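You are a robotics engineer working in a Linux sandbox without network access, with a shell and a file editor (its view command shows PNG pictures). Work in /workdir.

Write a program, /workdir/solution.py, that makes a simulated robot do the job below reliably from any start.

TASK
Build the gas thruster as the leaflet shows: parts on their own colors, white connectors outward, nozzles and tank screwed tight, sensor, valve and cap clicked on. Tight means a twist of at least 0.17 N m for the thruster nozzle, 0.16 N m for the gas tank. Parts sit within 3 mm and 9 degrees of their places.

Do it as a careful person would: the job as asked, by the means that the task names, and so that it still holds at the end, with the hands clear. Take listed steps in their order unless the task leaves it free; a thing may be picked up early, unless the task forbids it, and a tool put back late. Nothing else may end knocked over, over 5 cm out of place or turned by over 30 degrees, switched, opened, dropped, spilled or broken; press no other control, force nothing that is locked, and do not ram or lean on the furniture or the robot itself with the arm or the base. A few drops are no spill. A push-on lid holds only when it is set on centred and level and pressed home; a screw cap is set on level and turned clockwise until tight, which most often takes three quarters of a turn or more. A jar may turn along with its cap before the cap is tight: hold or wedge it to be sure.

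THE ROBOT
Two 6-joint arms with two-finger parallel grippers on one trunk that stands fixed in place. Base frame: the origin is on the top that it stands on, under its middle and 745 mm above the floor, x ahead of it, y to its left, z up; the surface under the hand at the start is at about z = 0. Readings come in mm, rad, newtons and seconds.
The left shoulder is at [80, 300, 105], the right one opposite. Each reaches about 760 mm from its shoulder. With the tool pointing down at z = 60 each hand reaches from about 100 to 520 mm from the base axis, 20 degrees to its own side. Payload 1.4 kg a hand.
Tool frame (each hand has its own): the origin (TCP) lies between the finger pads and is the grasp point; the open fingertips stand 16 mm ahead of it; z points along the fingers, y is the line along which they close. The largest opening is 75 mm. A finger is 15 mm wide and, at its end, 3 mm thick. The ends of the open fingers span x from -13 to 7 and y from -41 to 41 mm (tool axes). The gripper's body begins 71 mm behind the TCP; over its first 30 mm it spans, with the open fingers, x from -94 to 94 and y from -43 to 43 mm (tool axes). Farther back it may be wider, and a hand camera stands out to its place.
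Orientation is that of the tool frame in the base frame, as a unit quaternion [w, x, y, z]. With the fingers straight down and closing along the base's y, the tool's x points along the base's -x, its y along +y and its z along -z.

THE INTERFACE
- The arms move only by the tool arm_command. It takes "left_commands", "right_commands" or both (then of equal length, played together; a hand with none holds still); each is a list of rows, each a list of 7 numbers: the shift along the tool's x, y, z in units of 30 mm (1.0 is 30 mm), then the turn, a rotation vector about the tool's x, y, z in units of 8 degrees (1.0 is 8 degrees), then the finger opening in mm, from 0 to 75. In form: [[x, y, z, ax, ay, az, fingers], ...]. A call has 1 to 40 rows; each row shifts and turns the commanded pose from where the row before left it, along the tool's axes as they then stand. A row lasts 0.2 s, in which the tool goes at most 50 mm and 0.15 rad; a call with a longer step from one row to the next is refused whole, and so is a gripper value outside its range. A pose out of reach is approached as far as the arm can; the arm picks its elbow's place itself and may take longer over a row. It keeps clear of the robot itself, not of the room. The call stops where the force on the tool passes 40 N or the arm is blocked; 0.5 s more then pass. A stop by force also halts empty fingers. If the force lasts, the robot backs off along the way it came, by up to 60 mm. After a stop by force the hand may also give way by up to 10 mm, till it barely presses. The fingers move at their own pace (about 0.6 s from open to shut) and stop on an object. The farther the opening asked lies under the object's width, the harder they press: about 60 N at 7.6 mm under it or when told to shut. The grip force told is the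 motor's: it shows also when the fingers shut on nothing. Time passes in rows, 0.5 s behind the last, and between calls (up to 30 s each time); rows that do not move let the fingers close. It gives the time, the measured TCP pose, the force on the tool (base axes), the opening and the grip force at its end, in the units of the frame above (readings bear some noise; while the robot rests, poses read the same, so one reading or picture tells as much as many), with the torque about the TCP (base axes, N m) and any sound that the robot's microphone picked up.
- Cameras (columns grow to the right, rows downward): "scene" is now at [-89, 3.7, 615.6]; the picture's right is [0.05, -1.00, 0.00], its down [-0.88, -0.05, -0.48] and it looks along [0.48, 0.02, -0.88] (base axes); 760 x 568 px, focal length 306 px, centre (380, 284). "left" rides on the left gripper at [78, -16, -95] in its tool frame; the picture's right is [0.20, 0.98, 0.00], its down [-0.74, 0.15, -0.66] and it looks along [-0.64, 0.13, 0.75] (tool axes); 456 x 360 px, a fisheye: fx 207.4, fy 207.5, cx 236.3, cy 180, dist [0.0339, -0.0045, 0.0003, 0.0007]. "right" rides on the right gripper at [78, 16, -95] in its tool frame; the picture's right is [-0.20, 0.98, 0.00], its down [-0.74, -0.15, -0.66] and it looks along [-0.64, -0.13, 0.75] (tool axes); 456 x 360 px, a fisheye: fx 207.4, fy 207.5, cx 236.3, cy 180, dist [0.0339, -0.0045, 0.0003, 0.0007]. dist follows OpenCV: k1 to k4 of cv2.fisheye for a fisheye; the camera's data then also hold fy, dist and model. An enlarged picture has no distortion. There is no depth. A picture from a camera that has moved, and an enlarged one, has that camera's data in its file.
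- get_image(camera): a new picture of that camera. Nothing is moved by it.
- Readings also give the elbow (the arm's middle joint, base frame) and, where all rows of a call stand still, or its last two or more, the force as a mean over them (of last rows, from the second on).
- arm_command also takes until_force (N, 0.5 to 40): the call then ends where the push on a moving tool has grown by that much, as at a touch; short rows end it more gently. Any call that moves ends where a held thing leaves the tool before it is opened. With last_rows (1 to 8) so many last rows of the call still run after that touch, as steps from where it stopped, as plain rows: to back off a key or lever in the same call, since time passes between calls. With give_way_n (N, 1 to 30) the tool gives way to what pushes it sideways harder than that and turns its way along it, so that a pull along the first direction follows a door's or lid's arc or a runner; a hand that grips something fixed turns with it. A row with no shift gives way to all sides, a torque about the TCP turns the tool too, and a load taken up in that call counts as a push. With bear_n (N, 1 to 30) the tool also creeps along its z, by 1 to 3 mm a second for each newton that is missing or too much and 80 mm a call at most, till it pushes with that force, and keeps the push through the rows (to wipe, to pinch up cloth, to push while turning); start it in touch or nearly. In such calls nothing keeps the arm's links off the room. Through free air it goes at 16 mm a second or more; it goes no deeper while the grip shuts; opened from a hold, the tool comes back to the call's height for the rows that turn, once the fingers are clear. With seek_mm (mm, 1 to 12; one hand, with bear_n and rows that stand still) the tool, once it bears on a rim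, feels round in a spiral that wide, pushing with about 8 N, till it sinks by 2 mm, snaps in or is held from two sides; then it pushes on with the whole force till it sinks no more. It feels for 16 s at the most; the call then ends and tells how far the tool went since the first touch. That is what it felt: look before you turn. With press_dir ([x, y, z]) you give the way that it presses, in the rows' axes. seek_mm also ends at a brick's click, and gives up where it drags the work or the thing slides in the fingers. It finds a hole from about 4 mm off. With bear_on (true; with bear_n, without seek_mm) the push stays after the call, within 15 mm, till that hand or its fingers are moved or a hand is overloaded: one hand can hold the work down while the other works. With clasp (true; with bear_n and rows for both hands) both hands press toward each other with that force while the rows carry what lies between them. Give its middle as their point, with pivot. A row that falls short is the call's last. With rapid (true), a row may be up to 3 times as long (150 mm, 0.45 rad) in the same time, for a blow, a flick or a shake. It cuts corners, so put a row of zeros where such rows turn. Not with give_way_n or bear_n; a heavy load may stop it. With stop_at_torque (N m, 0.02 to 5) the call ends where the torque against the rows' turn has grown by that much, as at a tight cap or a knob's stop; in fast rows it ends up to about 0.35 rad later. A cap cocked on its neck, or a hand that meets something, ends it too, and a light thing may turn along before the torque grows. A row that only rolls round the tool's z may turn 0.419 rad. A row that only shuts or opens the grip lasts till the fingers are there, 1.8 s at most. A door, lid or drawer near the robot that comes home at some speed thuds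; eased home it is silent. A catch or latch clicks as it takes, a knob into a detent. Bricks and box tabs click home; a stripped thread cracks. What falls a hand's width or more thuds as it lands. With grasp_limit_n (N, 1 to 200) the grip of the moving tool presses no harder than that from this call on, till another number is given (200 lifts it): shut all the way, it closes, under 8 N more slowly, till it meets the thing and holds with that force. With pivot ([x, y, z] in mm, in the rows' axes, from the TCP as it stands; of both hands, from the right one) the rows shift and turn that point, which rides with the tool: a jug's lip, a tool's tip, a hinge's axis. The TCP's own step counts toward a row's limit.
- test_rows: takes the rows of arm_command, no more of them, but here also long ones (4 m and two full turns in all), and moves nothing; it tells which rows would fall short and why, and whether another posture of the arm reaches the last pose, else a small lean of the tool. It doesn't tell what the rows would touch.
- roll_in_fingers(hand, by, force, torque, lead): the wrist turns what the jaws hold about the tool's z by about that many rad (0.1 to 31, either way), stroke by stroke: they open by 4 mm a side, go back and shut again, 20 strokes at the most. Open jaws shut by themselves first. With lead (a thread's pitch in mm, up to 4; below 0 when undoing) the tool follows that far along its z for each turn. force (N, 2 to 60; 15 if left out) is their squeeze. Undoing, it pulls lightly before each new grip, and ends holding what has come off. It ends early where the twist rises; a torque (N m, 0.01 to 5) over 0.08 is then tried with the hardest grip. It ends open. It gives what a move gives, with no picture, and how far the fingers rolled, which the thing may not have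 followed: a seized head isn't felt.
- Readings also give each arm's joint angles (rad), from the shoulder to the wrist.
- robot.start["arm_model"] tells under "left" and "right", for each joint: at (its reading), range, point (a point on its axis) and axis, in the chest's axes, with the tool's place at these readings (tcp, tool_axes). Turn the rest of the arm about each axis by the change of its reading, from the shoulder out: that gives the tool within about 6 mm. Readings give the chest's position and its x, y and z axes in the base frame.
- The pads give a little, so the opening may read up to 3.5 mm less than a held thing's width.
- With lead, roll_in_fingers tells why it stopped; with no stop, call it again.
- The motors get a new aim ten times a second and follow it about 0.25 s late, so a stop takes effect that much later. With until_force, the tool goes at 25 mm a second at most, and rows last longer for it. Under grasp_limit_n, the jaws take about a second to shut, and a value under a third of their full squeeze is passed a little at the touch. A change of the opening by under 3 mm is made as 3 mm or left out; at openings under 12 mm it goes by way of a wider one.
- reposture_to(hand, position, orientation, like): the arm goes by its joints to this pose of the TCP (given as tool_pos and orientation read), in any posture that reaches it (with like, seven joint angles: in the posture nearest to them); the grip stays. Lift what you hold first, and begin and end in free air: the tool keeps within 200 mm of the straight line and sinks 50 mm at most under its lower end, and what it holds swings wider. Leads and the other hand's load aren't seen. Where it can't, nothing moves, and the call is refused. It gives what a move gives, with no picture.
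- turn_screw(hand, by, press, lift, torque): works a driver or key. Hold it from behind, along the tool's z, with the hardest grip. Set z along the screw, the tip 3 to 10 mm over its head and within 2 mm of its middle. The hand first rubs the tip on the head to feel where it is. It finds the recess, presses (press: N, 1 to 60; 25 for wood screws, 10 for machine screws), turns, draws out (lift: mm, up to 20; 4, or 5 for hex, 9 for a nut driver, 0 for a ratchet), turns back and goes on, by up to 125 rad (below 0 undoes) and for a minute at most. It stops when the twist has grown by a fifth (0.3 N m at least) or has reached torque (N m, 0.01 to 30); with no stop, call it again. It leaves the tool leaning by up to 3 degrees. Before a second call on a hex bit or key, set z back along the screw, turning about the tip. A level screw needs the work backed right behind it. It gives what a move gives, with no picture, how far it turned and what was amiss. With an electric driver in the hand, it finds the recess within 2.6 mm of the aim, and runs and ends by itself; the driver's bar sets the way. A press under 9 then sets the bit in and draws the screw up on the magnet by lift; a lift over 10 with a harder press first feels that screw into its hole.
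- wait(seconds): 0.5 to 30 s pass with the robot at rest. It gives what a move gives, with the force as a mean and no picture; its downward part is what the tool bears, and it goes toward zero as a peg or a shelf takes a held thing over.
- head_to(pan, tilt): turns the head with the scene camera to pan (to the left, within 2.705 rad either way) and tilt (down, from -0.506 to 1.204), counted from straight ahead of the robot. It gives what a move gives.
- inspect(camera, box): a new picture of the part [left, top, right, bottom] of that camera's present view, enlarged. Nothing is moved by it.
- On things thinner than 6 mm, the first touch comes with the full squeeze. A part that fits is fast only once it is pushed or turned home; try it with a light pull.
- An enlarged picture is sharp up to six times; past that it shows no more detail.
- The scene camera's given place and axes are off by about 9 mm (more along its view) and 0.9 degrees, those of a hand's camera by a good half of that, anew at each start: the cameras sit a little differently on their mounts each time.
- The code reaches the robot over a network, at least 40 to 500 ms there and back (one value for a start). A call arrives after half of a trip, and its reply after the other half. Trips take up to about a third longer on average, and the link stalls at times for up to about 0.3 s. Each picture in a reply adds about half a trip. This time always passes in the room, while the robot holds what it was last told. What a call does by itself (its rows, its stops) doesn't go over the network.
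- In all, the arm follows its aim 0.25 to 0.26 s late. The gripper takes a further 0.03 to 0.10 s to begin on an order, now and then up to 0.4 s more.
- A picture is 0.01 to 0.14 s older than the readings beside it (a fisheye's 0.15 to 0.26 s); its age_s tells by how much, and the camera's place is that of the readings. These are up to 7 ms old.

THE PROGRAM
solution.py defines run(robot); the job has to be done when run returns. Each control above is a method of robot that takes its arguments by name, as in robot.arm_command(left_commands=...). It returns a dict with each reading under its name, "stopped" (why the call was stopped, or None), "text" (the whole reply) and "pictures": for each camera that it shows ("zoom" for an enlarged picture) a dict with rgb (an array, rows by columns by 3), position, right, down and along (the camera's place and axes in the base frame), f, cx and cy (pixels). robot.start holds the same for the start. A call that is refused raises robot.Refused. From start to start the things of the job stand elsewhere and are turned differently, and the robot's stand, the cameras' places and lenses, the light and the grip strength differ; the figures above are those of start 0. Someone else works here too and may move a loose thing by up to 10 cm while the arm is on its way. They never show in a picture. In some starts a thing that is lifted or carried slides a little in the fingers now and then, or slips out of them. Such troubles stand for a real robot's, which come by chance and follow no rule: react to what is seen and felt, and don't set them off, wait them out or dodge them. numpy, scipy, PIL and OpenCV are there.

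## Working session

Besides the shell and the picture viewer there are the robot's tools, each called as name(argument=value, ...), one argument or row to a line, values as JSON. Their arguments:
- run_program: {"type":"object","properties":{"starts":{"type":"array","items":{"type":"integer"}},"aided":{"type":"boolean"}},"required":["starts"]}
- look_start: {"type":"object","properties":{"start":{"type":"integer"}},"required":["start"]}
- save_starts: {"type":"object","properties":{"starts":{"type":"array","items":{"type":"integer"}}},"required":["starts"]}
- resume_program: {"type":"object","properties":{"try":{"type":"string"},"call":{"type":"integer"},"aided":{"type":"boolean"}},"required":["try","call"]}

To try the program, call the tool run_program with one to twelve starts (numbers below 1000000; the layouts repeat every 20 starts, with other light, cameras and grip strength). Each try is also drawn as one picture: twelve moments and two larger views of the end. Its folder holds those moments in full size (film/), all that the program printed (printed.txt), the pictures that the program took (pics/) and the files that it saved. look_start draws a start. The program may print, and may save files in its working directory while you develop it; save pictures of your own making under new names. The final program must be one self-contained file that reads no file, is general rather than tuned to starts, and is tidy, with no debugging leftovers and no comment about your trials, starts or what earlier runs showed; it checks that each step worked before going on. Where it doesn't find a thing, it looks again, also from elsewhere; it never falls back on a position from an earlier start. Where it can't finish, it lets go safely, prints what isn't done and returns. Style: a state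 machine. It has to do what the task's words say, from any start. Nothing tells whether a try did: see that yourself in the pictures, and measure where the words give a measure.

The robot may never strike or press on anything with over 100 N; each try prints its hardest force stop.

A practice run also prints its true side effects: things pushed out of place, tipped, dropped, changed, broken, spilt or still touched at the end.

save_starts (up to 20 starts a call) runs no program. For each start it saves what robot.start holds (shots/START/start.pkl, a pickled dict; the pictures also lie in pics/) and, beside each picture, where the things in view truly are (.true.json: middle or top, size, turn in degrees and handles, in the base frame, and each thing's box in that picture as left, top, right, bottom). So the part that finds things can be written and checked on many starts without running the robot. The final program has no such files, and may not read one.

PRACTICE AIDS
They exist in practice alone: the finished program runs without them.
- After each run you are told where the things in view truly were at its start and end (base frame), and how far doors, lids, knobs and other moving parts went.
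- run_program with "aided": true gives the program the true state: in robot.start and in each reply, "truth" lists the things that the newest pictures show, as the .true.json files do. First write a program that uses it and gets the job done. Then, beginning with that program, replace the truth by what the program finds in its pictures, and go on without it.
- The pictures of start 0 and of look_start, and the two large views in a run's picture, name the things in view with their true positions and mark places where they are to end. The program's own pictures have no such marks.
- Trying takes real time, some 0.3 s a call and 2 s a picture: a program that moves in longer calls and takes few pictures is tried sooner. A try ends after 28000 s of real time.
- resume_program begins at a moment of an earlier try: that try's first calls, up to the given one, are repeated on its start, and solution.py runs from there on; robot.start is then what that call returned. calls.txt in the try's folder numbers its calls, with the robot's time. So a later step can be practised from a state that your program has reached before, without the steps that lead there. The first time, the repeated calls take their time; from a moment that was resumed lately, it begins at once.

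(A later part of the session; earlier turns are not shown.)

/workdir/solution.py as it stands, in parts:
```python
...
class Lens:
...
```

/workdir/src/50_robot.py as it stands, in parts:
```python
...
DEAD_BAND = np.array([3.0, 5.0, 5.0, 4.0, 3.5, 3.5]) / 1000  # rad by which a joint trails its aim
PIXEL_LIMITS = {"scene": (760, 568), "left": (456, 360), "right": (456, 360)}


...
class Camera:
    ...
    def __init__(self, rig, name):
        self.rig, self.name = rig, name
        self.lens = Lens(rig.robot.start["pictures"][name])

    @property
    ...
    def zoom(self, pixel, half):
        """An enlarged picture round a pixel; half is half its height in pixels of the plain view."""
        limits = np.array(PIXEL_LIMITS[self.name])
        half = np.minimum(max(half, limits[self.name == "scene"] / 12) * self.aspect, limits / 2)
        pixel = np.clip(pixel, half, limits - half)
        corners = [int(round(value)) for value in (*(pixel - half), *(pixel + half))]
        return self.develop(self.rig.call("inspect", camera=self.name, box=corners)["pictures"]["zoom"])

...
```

```bash
cd /workdir; cat src/60_world.py src/80_planning.py
```

```text
# ---------------------------------------------------------------- the world

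LEAFLET_LEAN = math.radians(27)
LEAFLET_BULKS = [box((0, -212, -60), (175, 212, 300)).at(pose(matrix=rotation((0, LEAFLET_LEAN, 0)))),
                 box((200, -900, 0), (600, 900, 900))]  # the leaflet, and the wall behind it


class Thing:
    """The manifold or a part. A loose one has its x, y and yaw in the belief."""

    def __init__(self, world, kind, frame, deviation=10.0):
        self.world, self.kind = world, kind
        self.put(frame, deviation)

    def put(self, frame, deviation):
        self.seat = None  # its pose on the manifold, once it sits there
        level = frame[:3, 0] if abs(frame[2, 0]) < 0.7 else np.cross(frame[:3, 1], UP)
        place = [frame[0, 3], frame[1, 3], math.atan2(level[1], level[0])]
        self.rest = inverse(self.placed(place, np.eye(4))) @ frame
        self.world.rig.belief.reset(self, place, self.deviation(deviation))

    def deviation(self, distance):
        turns = not self.kind.round or abs(self.rest[2, 2]) < 0.7
        return [distance, distance, distance / 40 if turns else 1e-6]

    def loosen(self, distance):
        self.world.rig.belief.loosen(self, self.deviation(distance))

    def placed(self, place, rest):
        return upright(place[0], place[1], 0, place[2]) @ rest

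    @property
    def holder(self):
        return next((arm for arm in self.world.rig.arms if arm.load is self), None)

    @property
    def frame(self):
        if self.holder:
            return self.holder.tool @ self.holder.grip
        if self.seat is not None:
            return self.world.manifold.frame @ self.seat
        return self.placed(self.world.rig.belief[self], self.rest)

    @property
    def centre(self):
        return carry(self.frame, (0, 0, min(self.kind.height, 30 + self.kind.height / 4) / 2))


class World:
    """What is known of the things on the table."""

    def __init__(self, rig):
        self.rig, self.manifold, self.parts = rig, None, []
        self.fixtures = [column(48, 0, 40, (-90, 0)), column(30, 0, 700, (-90, 0))]
        self.clutter = []
        self.seen = []  # points where parts have stood

    @property
    def things(self):
        return [self.manifold, *self.parts] if self.manifold else list(self.parts)

    def covers(self, points, margin):
        """Which points lie over the stretch of table between the arms and the kit, or within margin."""
        corners = [arm.chain.foot for arm in self.rig.arms] + self.seen + [thing.centre for thing in self.things]
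        planes = ConvexHull(np.array(corners)[:, :2]).equations
        return (points[:, :2] @ planes[:, :2].T + planes[:, 2]).max(1) < margin

    def assembly(self):
        """The manifold with all that sits on it."""
        return Group([(MANIFOLD.shape, np.eye(4))]
                     + [(part.kind.shape, part.seat) for part in self.parts if part.seat is not None])

    def blockers(self, picture, thing):
        """What may hide some of a thing in a picture."""
        sight = thing.centre - picture.eye
        reach = 160 if thing is self.manifold else 70
        found = []
        for other in self.things:
            if other is thing or (thing is self.manifold and other.seat is not None):
                continue
            off = other.centre - picture.eye
            off = off - sight * np.clip(off @ sight / (sight @ sight), 0, 1)
            if np.linalg.norm(off) < reach + (100 if other is self.manifold else 0):
                found.append((other.kind.shape, other.frame))
        arms = [picture.camera] if picture.camera in self.rig.arms else self.rig.arms
        return found + [blocker for arm in arms for blocker in arm.blockers()]

    def obstacles(self, arm, ignoring=()):
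        bulks = self.fixtures + self.clutter
        for thing in self.things:
            if thing not in ignoring and not thing.holder:
                frame = thing.frame
                bulks += [bulk.at(frame) for bulk in thing.kind.bulks]
        for other in self.rig.arms:
            if other is not arm:
                balls = arm_balls(other, other.joints[None], other.opening)[0]
                bulks += [column(r + 20, z - r - 20, z + r + 20, (x, y)) for x, y, z, r in balls if r > 17]
                bulks.append(column(65, 0, 150, other.chain.foot[:2]))
        return bulks

    def observe(self, picture, thing, found):
        """Take a sighting into the belief; gives the thing's pose as that picture has it."""
        seen = inverse(picture.frame) @ found.frame
        lever = np.eye(6)
        lever[:3, 3:] = -np.cross(np.eye(3), found.frame[:3, 3] - picture.eye)
        noise = np.linalg.inv(found.information + np.diag(spread(1e-4, 1)))
        noise += lever @ np.diag(spread(0.5, 0.12) ** 2) @ lever.T
        if thing is not self.manifold:
            sight = np.concatenate([found.frame[:3, 3] - picture.eye, np.zeros(3)])
            noise += np.outer(sight, sight) * 0.012 ** 2 + np.diag(spread(0.2, 2.5) ** 2)

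        def residual(errors, place):
            return difference(picture.locate(errors) @ seen, thing.placed(place, thing.rest))

        if not self.rig.belief.update([picture.camera, thing], residual, noise):
            thing.loosen(40)
            if not self.rig.belief.update([picture.camera, thing], residual, noise, gate=45):
                return None
        picture.frame = picture.locate(picture.camera.errors)
        return picture.frame @ seen


def arm_balls(arm, joints, opening, load=None):
    """For each posture, balls (x, y, z, radius) that fill the arm, its hand and a load's balls."""
    tools, points = arm.forward(joints)
    local = hand_balls(opening, arm.mount)
    local = local if load is None else np.vstack([load, local])
    centres = local[:, :3] @ tools[:, :3, :3].transpose(0, 2, 1) + tools[:, None, :3, 3]
    links = [(1, part, 40) for part in (0.3, 0.5, 0.75)] + [(2, part, 46) for part in (0, 0.25, 0.5, 0.75)]
    links += [(3, 0, 42), (3, 1, 42)]
    along = [points[:, joint] * (1 - part) + points[:, joint + 1] * part for joint, part, _ in links]
    centres = np.concatenate([np.stack(along, 1), centres], 1)
    radii = np.concatenate([[radius for *_, radius in links], local[:, 3]])
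    return np.concatenate([centres, np.broadcast_to(radii[:, None], (*centres.shape[:2], 1))], 2)


def gaps(arm, joints, opening, obstacles, load=None, horizon=30.0):
    """For each posture, the gaps to the table, to the arm itself and to each obstacle."""
    balls = arm_balls(arm, joints, opening, load)
    centres, radii = balls[..., :3], balls[0, :, 3]
    result = np.full((len(joints), 2 + len(obstacles)), horizon)
    result[:, 0] = (centres[..., 2] - radii).min(1)
    shoulder = np.broadcast_to(arm.chain.foot + [[0, 0, 35], [0, 0, 105]], (len(joints), 2, 3))
    own = np.concatenate([shoulder, centres[:, :7]], 1)
    large = np.flatnonzero(radii > 5)[9:]
    apart = np.linalg.norm(centres[:, large, None] - own[:, None], axis=-1) - radii[large, None]
    body = centres[:, -6] - arm.chain.foot
    result[:, 1] = np.minimum((apart - OWN_RADII).min((1, 2)),
                              corner_distance(np.hypot(body[:, 0], body[:, 1]) - 148, body[:, 2] - 270))
    middles = (centres.min(0) + centres.max(0)) / 2
    reaches = np.linalg.norm(centres - middles, axis=-1).max(0) + radii + horizon
    for index, bulk in enumerate(obstacles):
        near = bulk.distance(middles) < reaches
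        if near.any():
            result[:, 2 + index] = (bulk.distance(centres[:, near]) - radii[near]).min(1)
    return np.minimum(result, horizon)


OWN_RADII = np.array([62, 63, 45, 42, 42, 46, 40, 35, 25])


# ---------------------------------------------------------------- planning

TOOL_DOWN = pose(matrix=np.diag([-1.0, 1.0, -1.0]))
SPINS = 24  # ways round a round part that are tried
TILTS = (0, 12, 24, 36, 44, 50, -12, -24, -34)  # degrees; above 0 the camera sinks
TRANSIT = np.array([0.0, -0.1, 1.6, 1.05, math.pi / 2, 0.0])


@dataclass(frozen=True)
class Grasp:
    """The tool at a part: at what height, leaning how far, and from which side (degrees)."""
    kind: Kind
    level: float
    tilt: float
    spin: float

    @property
    def across(self):
        """Whether the fingers close on a coil's connector."""
        return not self.kind.round and self.spin % 180 != 0

    @property
    def width(self):
        return 33 if self.across else self.kind.width

    @property
    def frame(self):
        return (upright(4.5 * self.across, 0, self.level, math.radians(self.spin)) @ TOOL_DOWN
                @ pose(matrix=rotation((0, -math.radians(self.tilt), 0))) @ pose((0, 0, -PAD)))

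    @property
    def family(self):
        """Grasps of one family hold a part alike."""
        return self.level, self.tilt, 0 if self.kind.round else self.spin


@dataclass
class Hold:
    """An arm's way to hold a part where it stands, lies or sits."""
    arm: Arm
    grasp: Grasp
    place: np.ndarray
    cost: float
    stroke: float = 0.0  # how far the part can be turned clockwise from there

    @property
    def tool(self):
        return self.place @ self.grasp.frame


def all_grasps(kind, tilts, levels):
    spins = range(0, 360, 360 // SPINS if kind.round else 90)
    return [Grasp(kind, level, tilt, spin) for level in levels for tilt in tilts for spin in spins]


def retreat(tool, place, kind):
    """The shift that takes the fingers from a part on the table to well clear of it."""
    top = carry(place, [(0, 0, 0), (0, 0, kind.height)])[:, 2].max() + kind.width / 2 * (place[2, 2] < 0.7)
    return 8 * UP - tool[:3, 2] * min(top - tool[2, 3] + 26, 70)


def find_holds(world, thing, place, grasps, entry=None, strokes=False):
    """The best hold of each arm and family. With an entry, the part comes from so far above."""
    tools = np.array([place @ grasp.frame for grasp in grasps])
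    level = np.flatnonzero((np.abs(tools[:, 2, 1]) < 0.15) & (tools[:, 2, 2] < -0.45))
    ways = np.array([entry * UP if entry else retreat(tool, place, thing.kind) for tool in tools])
    holds = {}
    for arm in world.rig.arms:
        costs = np.full(len(grasps), np.inf)
        if len(level) and np.linalg.norm(place[:3, 3] - arm.chain.foot) < 780:
            opening = max(grasps[index].width for index in level) + (8 if entry else 12)
            costs[level] = rate_ways(arm, tools[level], ways[level], opening, world.obstacles(arm, [thing]))
        for index in np.flatnonzero(np.isfinite(costs)):
            grasp, stroke = grasps[index], 0
            cost = costs[index] + (abs(grasp.tilt) / (12 if entry else 30)) ** 1.5 + 2 * grasp.across
            cost += 0.5 * (grasp.level != thing.kind.levels[0])
            if strokes:
                ahead = costs[index - index % SPINS + (index - np.arange(1, 11)) % SPINS]
                stroke = int(np.argmin(np.append(ahead < STROKE_COST, False)))
                cost += 12 / (stroke + 0.1) + np.mean(ahead[:stroke]) / 2 if stroke > 1 else np.inf
            key = (arm, grasp.family)
            if cost < (holds[key].cost if key in holds else np.inf):
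                holds[key] = Hold(arm, grasp, place, cost, stroke * math.tau / SPINS)
    return holds


STROKE_COST = 5.0


def rate_ways(arm, tools, ways, opening, obstacles):
    """What it costs to move the tool from each pose along its way; infinite where it cannot."""
    costs, live = np.zeros(len(tools)), np.arange(len(tools))
    for part in (0, 1, 0.5):
        poses = tools[live].copy()
        poses[:, :3, 3] += part * ways[live]
        joints, room = arm.solve(poses)
        live, joints, room = live[room > 0.07], joints[room > 0.07], room[room > 0.07]
        if len(live) == 0:
            break
        gap = gaps(arm, joints, opening, obstacles)
        cost = 0.08 / room + 0.3 * np.maximum(1.1 - joints[:, 2], 0) / (joints[:, 2] - 0.2) * 4
        cost += 3 * np.exp(-np.maximum(gap[:, 1:], 0) / 5).sum(1) + 0.05 * joints[:, 5] ** 2
        costs[live] = np.maximum(costs[live], cost)
        live = live[gap.min(1) > 1.5]
    result = np.full(len(tools), np.inf)
    result[live] = costs[live]
    return result


def rows_between(arm, first, last):
    """Postures from one to the other, close enough for a row each, easing in and out."""
    probes = first + np.linspace(0, 1, 9)[:, None] * (last - first)
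    tools = arm.chain.forward(probes)[0]
    twists = np.array([difference(after, before) for before, after in zip(tools, tools[1:])])
    rows = 8 * max(np.linalg.norm(twists[:, :3], axis=1).max() / 38,
                   np.linalg.norm(twists[:, 3:], axis=1).max() / 0.135, 0.01)
    speeds = np.array([0.5, *np.ones(max(0, math.ceil(rows) - 1)), 0.5])
    return first + (np.cumsum(speeds) / speeds.sum())[:, None] * (last - first)


def escapes(arm, joints):
    """Postures that lie higher and nearer to the arm's foot than this one."""
    tool = arm.forward(joints)[0]
    outward = unit((tool[:3, 3] - arm.chain.foot) * (1, 1, 0))
    poses = [nudged(tool, np.concatenate([rise * UP - back * outward, lean * np.cross(outward, UP)]))
             for rise, back, lean in ((30, 0, 0), (65, 0, 0), (105, 0, 0), (40, 30, 0.1), (75, 40, 0.25),
                                      (120, 20, 0.4), (110, 110, 0.1), (70, 150, -0.15), (60, -40, 0))]
    postures, room = arm.solve(poses)
    raised = [[joints[0], shoulder, *TRANSIT[2:5], joints[5]] for shoulder in (-0.1, -0.45)]
    return [joints, *postures[room > 0.05], *np.array(raised)]


def plan_path(world, arm, goal, ignoring=()):
    """Postures, one a row, that take the arm and its load to the goal clear of everything."""
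    obstacles, load = world.obstacles(arm, ignoring), None
    if arm.load:
        load = part_balls(arm.load.kind)
        load[:, :3] = carry(arm.grip, load[:, :3])
    opening = max(arm.opening, arm.reading("finger_gap"))
    start = arm.joints
    ends = arm.forward(np.array([start, goal]))[0][:, :3, 3]
    end_gaps = gaps(arm, np.array([start, goal]), opening, obstacles, load)

    def is_free(first, last, margin):
        postures = rows_between(arm, first, last)
        postures = np.vstack([postures, (postures + np.vstack([first, postures[:-1]])) / 2])
        away = np.linalg.norm(arm.forward(postures)[0][:, None, :3, 3] - ends, axis=-1)
        needed = np.minimum((end_gaps - 1.5 + away[..., None] / 8).min(1), margin)
        needed[:, 1] = np.minimum(needed[:, 1], 4)
        return (gaps(arm, postures, opening, obstacles, load) >= needed).all()

    for margin in (18, 9):
        if is_free(start, goal, margin):
            return rows_between(arm, start, goal)
        outs = [way for way in escapes(arm, start) if is_free(start, way, margin)]
        ins = [way for way in escapes(arm, goal) if is_free(way, goal, margin)]
        routes = [[start, out, back, goal] for out in outs for back in ins]
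        for route in sorted(routes, key=lambda stops: np.abs(np.diff(stops, axis=0)[:, :5]).sum()):
            if is_free(route[1], route[2], margin):
                return np.vstack([rows_between(arm, first, last) for first, last in zip(route, route[1:])
                                  if first is not last])
    raise Trouble(f"the {arm.name} arm finds no clear way")


def viewpoints(world, arm, count):
    """Postures, as unlike each other as may be, from which the hand's camera sees the manifold."""
    centre = world.manifold.centre
    toward = centre - arm.chain.foot
    poses = []
    for turn, reach, tilt, lean, roll in itertools.product(
            (-0.6, -0.3, 0, 0.3, 0.6), (190, 260, 330, 400, 470), (0, 0.35, 0.7), (-0.3, 0, 0.3),
            (-1.5, -0.7, 0, 0.7, 1.5)):
        bearing = math.atan2(toward[1], toward[0]) + turn
        frame = upright(*(arm.chain.foot + reach * heading(bearing))[:2], 135, bearing) @ TOOL_DOWN
        poses.append(frame @ pose(matrix=rotation((0, -tilt, 0)) @ rotation((lean, 0, 0)) @ rotation((0, 0, roll))))
    poses = np.array(poses)
    cameras = poses @ arm.mount
    local = np.einsum("nij,ni->nj", cameras[:, :3, :3], centre - cameras[:, :3, 3])
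    distance, pixels = np.linalg.norm(local, axis=1), arm.lens.project(local)
    rim = 207 * 75 / distance
    seen = (np.abs(pixels[:, 0] - 236) + rim < 170) & (pixels[:, 1] - rim > 20) & (pixels[:, 1] + rim < 205)
    seen &= world.covers(poses[:, :3, 3], 40)
    joints, room = arm.solve(poses[seen])
    joints, distance = joints[room > 0.1], distance[seen][room > 0.1]
    clear = gaps(arm, joints, arm.opening, world.obstacles(arm), horizon=40)
    clear = (clear[:, 2:].min(1) > 30) & (clear[:, 1] > 10)
    joints, distance = joints[clear], distance[clear]
    joints = joints[distance < max(330, np.sort(distance)[:25].max())]
    chosen = [joints[np.argmin(distance[distance < max(330, np.sort(distance)[:25].max())])]]
    while len(chosen) < count:
        apart = np.linalg.norm((joints[:, None] - chosen) * (2, 1, 1, 1, 2, 0.7), axis=-1).min(1)
        chosen.append(joints[np.argmax(apart)])
    return [chosen[0], *sorted(chosen[1:], key=lambda posture: posture[5])]
```

```bash
cd /workdir; cat src/85_handling.py dev/aid.py dev/trace.py dev/e8.py dev/e9.py dev/lib.py dev/p0.py dev/mont.py
```

```text
# ---------------------------------------------------------------- handling

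class Lost(Trouble):
    """A thing is not where it was believed to be."""


def travel(world, arm, tool, ignoring=()):
    """Take the tool to a pose by a clear way."""
    joints, room = arm.solve([tool])
    if room[0] < 0:
        raise Trouble(f"the {arm.name} arm cannot reach that far")
    go(world, arm, joints[0], ignoring)


def go(world, arm, posture, ignoring=()):
    if not arm.aim_known:
        arm.take_aim()
    arm.move(plan_path(world, arm, posture, ignoring), rest=2)


def sight(world, picture, thing, radius, tilt=1.0):
    """Fit a thing within radius of where it is believed to be; None if it isn't there."""
    shape = world.assembly() if thing is world.manifold else thing.kind.shape
    blockers, frame, best = world.blockers(picture, thing), thing.frame, None
    turns = (0,) if thing.kind.round or radius < 12 else (0, 0.06, -0.06, 0.15, -0.15)
    for turn in turns:
        start, _ = search(picture, shape, nudged(frame, np.array([0, 0, 0, 0, 0, turn])), radius, blockers, 3.0)
        deviation = spread((radius, radius, 1 + 3 * tilt), (tilt, tilt, 0.01 if thing.kind.round else 5))
        found = fit([picture], shape, start, deviation, blockers, (14, 10, 7, 5, 3, 3))
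        best = found if best is None or found.count > best.count else best
        if best.support > 0.75:
            break
    return best if best.support > 0.5 and best.count >= 25 else None


def check(world, arm, thing, radius=8.0, tilt=0.5):
    """Look at a thing with a hand's camera; gives its pose as seen from there."""
    size = 105 if thing is world.manifold else 0.75 * max(thing.kind.height, thing.kind.width)
    picture = arm.look(thing.centre, size + radius)
    found = sight(world, picture, thing, radius, tilt)
    frame = found and world.observe(picture, thing, found)
    if frame is None:
        raise Lost(f"the {thing.kind.name} is not where it was")
    return frame


def calibrate(world, arm):
    """Learn an arm's errors from looks at the manifold."""
    seen = 0
    for posture in viewpoints(world, arm, 8):
        try:
            go(world, arm, posture)
            check(world, arm, world.manifold, *((40, 4) if seen < 1 else (20, 2)))
            seen += 1
        except Trouble:
            continue
    return seen


def check_load(world, arm):
    """Measure how the load sits in the fingers."""
    part, tool = arm.load, arm.tool
    picture = arm.look(part.centre, 0.7 * max(part.kind.height, part.kind.width) + 3)
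    picture.frame = arm.true_mount(arm.errors)
    blockers = [(shape, inverse(tool) @ frame) for shape, frame in arm.blockers()]
    centre = pose((0, 0, part.kind.height / 2))
    found = fit([picture], Group([(part.kind.shape, inverse(centre))]), arm.grip @ centre,
                spread((1.5, 0.7, 1.5), (1, 3, 0.01 if part.kind.round else 1.5)), blockers,
                (16, 12, 8, 5, 3, 3))
    if found.support < 0.45:
        raise Lost(f"the {part.kind.name} is not in the fingers as it was")
    arm.grip = found.frame @ inverse(centre)


def pick(world, part, hold):
    """Grip a part that stands on the table and lift it clear."""
    arm, grasp = hold.arm, hold.grasp
    arm.opening = min(75, grasp.width + 12)
    way = retreat(hold.tool, hold.place, part.kind)
    travel(world, arm, shifted(hold.tool, way))
    check(world, arm, part)
    tool = part.frame @ grasp.frame
    if arm.distance(shifted(tool, way)) > 3:
        arm.slide(shifted(tool, way))
    arm.slide(shifted(tool, 0.3 * way))
    arm.slide(tool, 4.0, rest=1)
    arm.settle(tool, 0.8, 3)
    arm.set_fingers(0)
    if not grasp.width - 5 < arm.reading("finger_gap") < grasp.width + 2:
        raise Lost(f"the fingers did not close on the {part.kind.name}")
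    grip = inverse(arm.tool) @ part.frame
    arm.load, arm.grip = part, shifted(grip, (0, -carry(grip, grasp.frame[:3, 3] * (grasp.across, grasp.across, 1))[1], 0))
    tool = arm.tool
    arm.slide(shifted(tool, 8 * UP), 4.0)
    arm.slide(shifted(tool, way), 12.0, rest=2)
    check_load(world, arm)


def align(world, arm, seat, height, place):
    """Bring the load's foot to a height above its seat on the manifold, which is seen at place."""
    return place @ seat @ pose(height * UP) @ inverse(arm.grip)



# ======== dev only
np.set_printoptions(precision=2,suppress=True,linewidth=170)
TRUE={'thruster manifold':MANIFOLD,'blue valve coil':BLUE_COIL,'green valve coil':GREEN_COIL,'bronze filter':FILTER,'heater collar':COLLAR,'thruster nozzle':NOZZLE,'gas tank':TANK,'pressure sensor':SENSOR,'relief valve':VALVE,'fill port cap':CAP}
def true_frame(t):
    a=np.radians(t['yaw']); c=np.array(t['centre'],float)
    if 'coil' in t['name']: c=c-4.5*heading(a)
    return upright(c[0],c[1],t['foot_top_z'][0],a)
def fill_world(world,truth):
    for t in truth:
        if t['name'] in TRUE:
            th=Thing(world,TRUE[t['name']],true_frame(t),1.0)
            if th.kind is MANIFOLD: world.manifold=th
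            else: world.parts.append(th); world.seen.append(th.centre)
        if t['name']=='leaflet' and t['size'][0]>400 and abs(t['centre'][1])<500 and t['centre'][0]>300:
            a=np.radians(t['yaw']+90); F=upright(*(np.array(t['centre'])-96.5*heading(a))[:2],0,a)
            world.fixtures+=[b.at(F) for b in LEAFLET_BULKS]

# ======== dev tracing
import pickle, time as _time
_LOG=open('log.txt','w'); _N=[0]; _RIG=[None]
def say(*a):
    r=_RIG[0]; print('[%d %.0fs]'%(_N[0],r.readings['time_s'] if r else 0),*a,file=_LOG,flush=True)
_call=Rig.call
def _traced(self,name,**k):
    _RIG[0]=self; _N[0]+=1
    r=_call(self,name,**k)
    if 'truth' in r: self.truth=r['truth']
    extra={a:b for a,b in r.items() if not a.startswith(('left','right','chest','head')) and a not in('pictures','truth','text','time_s','stopped')}
    if r.get('stopped') or extra or any(x in k for x in('bear_n','stop_at_torque','until_force')):
        say('   *',name,{a:b for a,b in k.items() if not a.endswith('commands')},r.get('stopped'),extra)
    self.last=r
    return r
Rig.call=_traced
def _overlay(pic,shape,frame,blockers,tag):
    im=np.clip(pic.rgb,0,255).astype(np.uint8).copy()
    P,N,C,u,st=pic.trace(shape,frame,blockers)
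    if len(u):
        off,s=find_edges(pic,u,unit(st),C,3)
        for a,o,k in zip(u,off,s): cv2.circle(im,tuple(np.int32(a)),1,(255,0,255) if abs(o)<1.2 and k>.015 else (0,255,255),-1)
    cv2.putText(im,tag,(3,14),0,.5,(255,255,0),1)
    cv2.imwrite('o_%04d.jpg'%_N[0],im[...,::-1])
_fit=fit
def fit(pics,shape,frame,dev,blockers=(),*a,**k):
    f=_fit(pics,shape,frame,dev,blockers,*a,**k)
    if pics[0].camera.name!='scene': _overlay(pics[0],shape,f.frame,blockers,'%d s%.2f n%d'%(_N[0],f.support,f.count))
    fit.last=f
    return f
def tw(t): return np.r_[t[:3],np.degrees(t[3:])]
_check=check
def check(world,arm,thing,*a,**k):
    b=thing.frame
    try: f=_check(world,arm,thing,*a,**k)
    except Trouble as e: say('check FAILED',thing.kind.name,e); raise
    say('check',arm.name,thing.kind.name,'s%.2f n%d'%(fit.last.support,fit.last.count),'moved',tw(difference(thing.frame,b))[[0,1,5]],'local',tw(difference(f,thing.frame))); return f
_check_load=check_load
def check_load(world,arm,*a,**k):
    g=arm.grip
    try: r=_check_load(world,arm,*a,**k)
    except Trouble as e: say('load FAILED',e); raise
    say('load',arm.load.kind.name,'s%.2f n%d'%(fit.last.support,fit.last.count),'gap',arm.reading('finger_gap'),'at',arm.grip[:3,3],'change',tw(difference(arm.grip,g))); return r

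def state(arm,place,tag):
    F=inverse(place)@arm.tool@arm.grip
    say(tag,'foot',F[:3,3],'lean',np.degrees(F[:2,2]),'yaw %.1f'%np.degrees(yaw_of(F)),'F',arm.reading('wrist_force'),'T',arm.reading('wrist_torque'),'gap',arm.reading('finger_gap'))
def bring(world,kind,seat,entry,top,arm,strokes=False,tilts=(0,)):
    place=world.manifold.frame@seat; best=None
    for p in world.parts:
        if p.kind is not kind or p.seat is not None: continue
        G=all_grasps(kind,tilts,kind.levels[:1])
        A=find_holds(world,p,p.frame,G); Bq=find_holds(world,p,place,G,entry,strokes)
        for k in A:
            if k in Bq and k[0] is arm and (best is None or A[k].cost+Bq[k].cost<best[0]): best=(A[k].cost+Bq[k].cost,p,A[k],Bq[k])
    if best is None: say('no way',kind.name); return None
    _,p,a,b=best; say('== ',kind.name,a.grasp.tilt,a.grasp.spin,b.grasp.spin,np.degrees(b.stroke))
    pick(world,p,a)
    if kind.round:
        seat=seat@upright(0,0,0,np.radians(b.grasp.spin-a.grasp.spin))
    travel(world,arm,align(world,arm,seat,entry,world.manifold.frame))
    M=check(world,arm,world.manifold,5,.3); check_load(world,arm)
    arm.slide(align(world,arm,seat,top+3,M),3.0,rest=1); state(arm,M@seat,'slid')
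    left=arm.settle(align(world,arm,seat,top+2,M),0.4,5); state(arm,M@seat,'settled')
    return p,seat,M,b
def leave(world,arm,p,seat,M,up=45):
    arm.set_fingers(p.kind.width+8); state(arm,M@seat,'opened')
    arm.load=None; p.seat=seat; arm.take_aim()
    arm.slide(shifted(arm.tool,up*UP),8,rest=2)
    pic=arm.look(p.centre,.75*max(p.kind.height,p.kind.width)+8)
    f=fit([pic],p.kind.shape,p.frame,spread((2,2,6),(3,3,.01 if p.kind.round else 5)),world.blockers(pic,p),(24,16,10,7,5,3,3))
    say('seen',f.support,tw(difference(f.frame,p.frame)),[ (t['centre'],t['yaw'],t['tilt'],t['foot_top_z']) for t in world.rig.truth if TRUE.get(t['name']) is p.kind and np.linalg.norm(np.array(t['centre'][:2])-p.centre[:2])<20])
def begin(robot,i):
    rig=Rig(robot); world=World(rig); fill_world(world,robot.start['truth'])
    for a in rig.arms:
        go(world,a,np.array([a.joints[0],-.4,1.9,1.2,np.pi/2,0]))
    arm=rig.arms[i]; say('calibrated',calibrate(world,arm))
    return rig,world,arm
def run(robot):
    rig,world,arm=begin(robot,0)
    for x,y in STEMS['blue']+STEMS['green']:
        r=bring(world,BLUE_COIL if x<0 else GREEN_COIL,upright(x,y,14,0 if x>0 else np.pi),42,33,arm,tilts=(0,12))
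        if not r: continue
        p,seat,M,b=r
        arm.press(-UP,5,seek_mm=3); state(arm,M@seat,'sought'); say(rig.last['text'][-300:])
        arm.press(-UP,6); state(arm,M@seat,'pressed')
        leave(world,arm,p,seat,M)
    for kind in(CAP,VALVE,SENSOR):
        r=bring(world,kind,upright(*STUDS[kind.name],14),20,10,arm,tilts=(0,12))
        if not r: continue
        p,seat,M,b=r
        arm.press(-UP,5,seek_mm=3); state(arm,M@seat,'sought')
        for f in(10,16,24): arm.press(-UP,f,rows=8); state(arm,M@seat,'pressed %d'%f)
        leave(world,arm,p,seat,M)
    r=bring(world,FILTER,upright(0,0,14),24,14,arm)
    p,seat,M,b=r
    arm.press(-UP,5,seek_mm=3); state(arm,M@seat,'sought')
    for f in(6,12): arm.press(-UP,f,rows=8); state(arm,M@seat,'pressed %d'%f)
    leave(world,arm,p,seat,M)
import glob,sys,json,pickle,os
for _f in sorted(glob.glob('/workdir/src/*.py')): exec(compile(open(_f).read(),_f,'exec'))
np.set_printoptions(precision=2,suppress=True,linewidth=170)
def load(f):
    p=json.load(open(f.replace('.png','.json')))
    p['rgb']=cv2.imread(f)[...,::-1].copy()
    return p
def overlay(pic,items,S=2,blockers=()):
    im=cv2.resize(np.clip(pic.rgb,0,255).astype(np.uint8),None,fx=S,fy=S,interpolation=cv2.INTER_CUBIC)
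    for shape,frame in items:
        P,N,C,u,st=pic.trace(shape,frame,blockers)
        if len(u)==0: continue
        off,s=find_edges(pic,u,unit(st),C,3)
        for a,o,k in zip(u,off,s):
            cv2.circle(im,tuple(np.int32(a*S)),1,(255,0,255) if abs(o)<1.2 and k>.015 else (0,255,255),-1)
    return im
def sheet(ims,cols,size=None,out='/workdir/pics/a.png',labels=None):
    size=size or max(ims[0].shape[:2]); rows=(len(ims)+cols-1)//cols
    h=max(int(im.shape[0]*size/max(im.shape[:2])) for im in ims)
    W=np.zeros((rows*h,cols*size,3),np.uint8)
    for k,im in enumerate(ims):
        s=size/max(im.shape[:2]); im=cv2.resize(im,(int(im.shape[1]*s),int(im.shape[0]*s)),interpolation=cv2.INTER_AREA)
        if labels: cv2.putText(im,str(labels[k]),(3,14),0,.5,(255,255,0),1)
        W[(k//cols)*h:,(k%cols)*size:][:im.shape[0],:im.shape[1]]=im
    cv2.imwrite(out,W[...,::-1])
exec(open('/workdir/dev/lib.py').read()); exec(open('/workdir/dev/aid.py').read())
import time
def offline(s):
    class R: start=pickle.load(open(f'shots/{s}/start.pkl','rb'))
    rig=Rig(R); w=World(rig); T=json.load(open(f'shots/{s}/pics/000_scene.true.json'))['things']
    fill_world(w,T); return w
def park_offline(w):
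    for a in w.rig.arms:
        q=np.array([a.joints[0],-.4,1.9,1.2,np.pi/2,0]); T=a.chain.forward(q)[0]; x,y,z,ww=Rotation.from_matrix(T[:3,:3]).as_quat()
        w.rig.readings={**w.rig.readings,a.name+'_tool_pos':T[:3,3],a.name+'_orientation':[ww,x,y,z],a.name+'_joint angles':np.insert(q,2,0)}
SEATS=[(k,upright(x,y,14,0 if x>0 else np.pi),42) for k,c in((BLUE_COIL,'blue'),(GREEN_COIL,'green')) for x,y in STEMS[c]]
SEATS+=[(NOZZLE,upright(x,y,38),20) for c in STEMS for x,y in STEMS[c]]
SEATS+=[(k,upright(*STUDS[k.name],14),20) for k in(CAP,VALVE,SENSOR)]+[(FILTER,upright(0,0,14),25),(TANK,upright(0,0,14),45),(COLLAR,upright(0,0,34),86)]
if __name__=='__main__':
  for s in range(20):
    w=offline(s); park_offline(w); t=time.time(); out=[]; pk=[]
    for p in w.parts:
        H=find_holds(w,p,p.frame,all_grasps(p.kind,TILTS,p.kind.levels))
        if H: h=min(H.values(),key=lambda h:h.cost); pk.append(f'{h.arm.name[0]}{h.grasp.tilt}'+(f'({h.cost:.0f})' if h.cost>4 else ''))
        else: pk.append('NONE:'+p.kind.name)
    for k,seat,entry in SEATS:
        p=next((p for p in w.parts if p.kind is k and p.seat is None),None)
        if p is None: p=Thing(w,k,upright(900,0)); w.parts.append(p)
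        H=find_holds(w,p,w.manifold.frame@seat,all_grasps(k,(0,12,24,36,-12,-24),k.levels[:1]),entry,k in(NOZZLE,TANK)); p.seat=seat
        if H: h=min(H.values(),key=lambda h:h.cost); out.append(f'{h.arm.name[0]}{h.grasp.tilt}'+(f'/{np.degrees(h.stroke):.0f}' if h.stroke else '')+f'({h.cost:.0f})')
        else: out.append('NONE')
    print(s,'%.1fs'%(time.time()-t),len(w.fixtures),*out); print('      pick',*pk)
import sys,glob
from PIL import Image, ImageDraw
def mont(fs,out,cols=4,size=456):
    rows=(len(fs)+cols-1)//cols
    W=Image.new('RGB',(size*cols,size*rows))
    for k,f in enumerate(fs):
        im=Image.open(f).convert('RGB'); s=size/max(im.size); im=im.resize((int(im.width*s),int(im.height*s)),Image.LANCZOS)
        ImageDraw.Draw(im).text((3,3),'/'.join(f.split('/')[-1:]),fill=(255,0,255))
        W.paste(im,((k%cols)*size,(k//cols)*size))
    W.save(out)
if __name__=='__main__':
    mont(sys.argv[3:],'/workdir/pics/a.png',int(sys.argv[1]),int(sys.argv[2]))
```

View /workdir/start0/pics/000_scene.png

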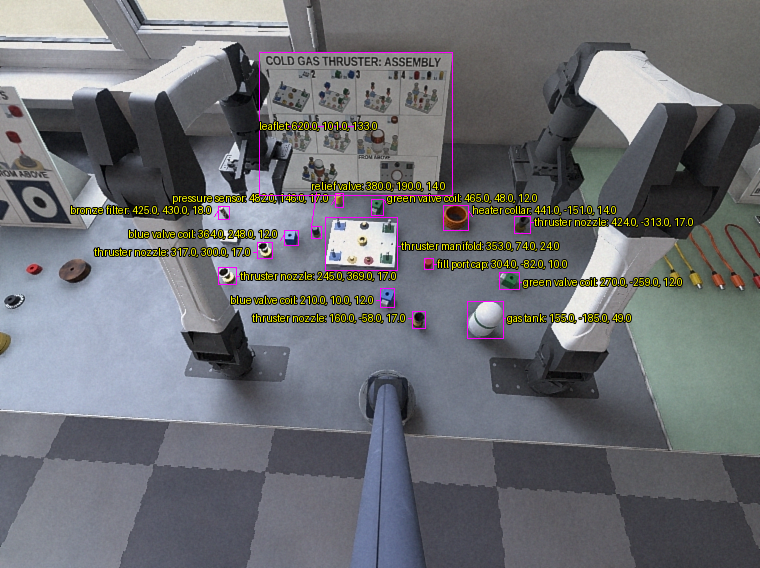

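```bash
cd /workdir; python3 - <<'E'
s=open('src/50_robot.py').read()
s=s.replace('''        limits = np.array(PIXEL_LIMITS[self.name])
        half = np.minimum(max(half, limits[self.name == "scene"] / 12) * self.aspect, limits / 2)
''','''        limits = self.limits
        half = np.minimum(max(half, np.max(limits / self.aspect) / 12) * self.aspect, limits / 2)
''')
s=s.replace('''PIXEL_LIMITS = {"scene": (760, 568), "left": (456, 360), "right": (456, 360)}
''','')
s=s.replace('''        self.lens = Lens(rig.robot.start["pictures"][name])
''','''        data = rig.robot.start["pictures"][name]
        self.lens, self.limits = Lens(data), np.array(data["rgb"].shape[1::-1])
''')
open('src/50_robot.py','w').write(s)
E
cat > dev/mk.sh <<'E'
#!/bin/bash
cd /workdir; cat src/*.py "$@" > solution.py && (cd /tmp && python3 -c "import sys; sys.path.insert(0,'/workdir'); import solution" ) && wc -l solution.py
E
chmod +x dev/mk.sh; dev/mk.sh dev/aid.py dev/trace.py dev/e8.py dev/e9.py; ls
```

```text
1484 solution.py
dev
pics
runs
shots
solution.py
src
start0
```

run_program(
  starts=[2],
  aided=true,
)

```text
start 2: the program ran to its end; ended at 504 s after 230 calls; force stops 0; side effects: none; picture: runs/011_start2/film.png
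truly, at the start (base frame, mm): thruster manifold middle [204.0, 79.0, 24.0], turned -66.0 degrees; blue valve coil middle [323.0, 559.0, 12.0], turned -114.0 degrees; blue valve coil middle [414.0, 204.0, 12.0], turned -179.0 degrees; green valve coil middle [233.0, 278.0, 12.0], turned 72.0 degrees; green valve coil middle [451.0, 275.0, 12.0], turned -115.0 degrees; bronze filter middle [188.0, 290.0, 18.0], turned 141.0 degrees; heater collar middle [258.0, -155.0, 14.0], turned -143.0 degrees; thruster nozzle middle [380.0, 585.0, 17.0], turned -153.0 degrees; thruster nozzle middle [412.0, 407.0, 17.0], turned 130.0 degrees; thruster nozzle middle [337.0, 113.0, 17.0], turned -19.0 degrees; thruster nozzle middle [352.0, 222.0, 17.0], turned -8.0 degrees; gas tank middle [499.0, -139.0, 49.0], turned -149.0 degrees; pressure sensor middle [339.0, 359.0, 17.0], turned 7.0 degrees; relief valve middle [405.0, 106.0, 14.0], turned 107.0 degrees; fill port cap middle [415.0, 49.0, 10.0], turned 128.0 degrees; leaflet middle [629.0, 170.0, 133.0], turned -90.0 degrees
truly, at the end (base frame, mm): thruster manifold middle [203.0, 80.0, 24.0], turned -66.0 degrees; blue valve coil middle [216.0, 159.0, 26.0], turned 114.0 degrees; blue valve coil middle [135.0, 123.0, 26.0], turned 114.0 degrees; green valve coil middle [270.0, 38.0, 26.0], turned -67.0 degrees; green valve coil middle [190.0, 2.0, 26.0], turned -66.0 degrees; bronze filter middle [203.0, 80.0, 32.0], turned 38.0 degrees; heater collar middle [258.0, -155.0, 14.0], turned -143.0 degrees; thruster nozzle middle [380.0, 585.0, 17.0], turned -153.0 degrees; thruster nozzle middle [412.0, 407.0, 17.0], turned 130.0 degrees; thruster nozzle middle [337.0, 113.0, 17.0], turned -19.0 degrees; thruster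 nozzle middle [352.0, 222.0, 17.0], turned -8.0 degrees; gas tank middle [499.0, -139.0, 49.0], turned -149.0 degrees; pressure sensor middle [149.0, 77.0, 31.0], turned -66.0 degrees; relief valve middle [248.0, 101.0, 28.0], turned -156.0 degrees; fill port cap middle [165.0, 42.0, 25.0], turned 92.0 degrees; yellow plug middle [293.0, -538.0, 7.0], turned -90.0 degrees
```

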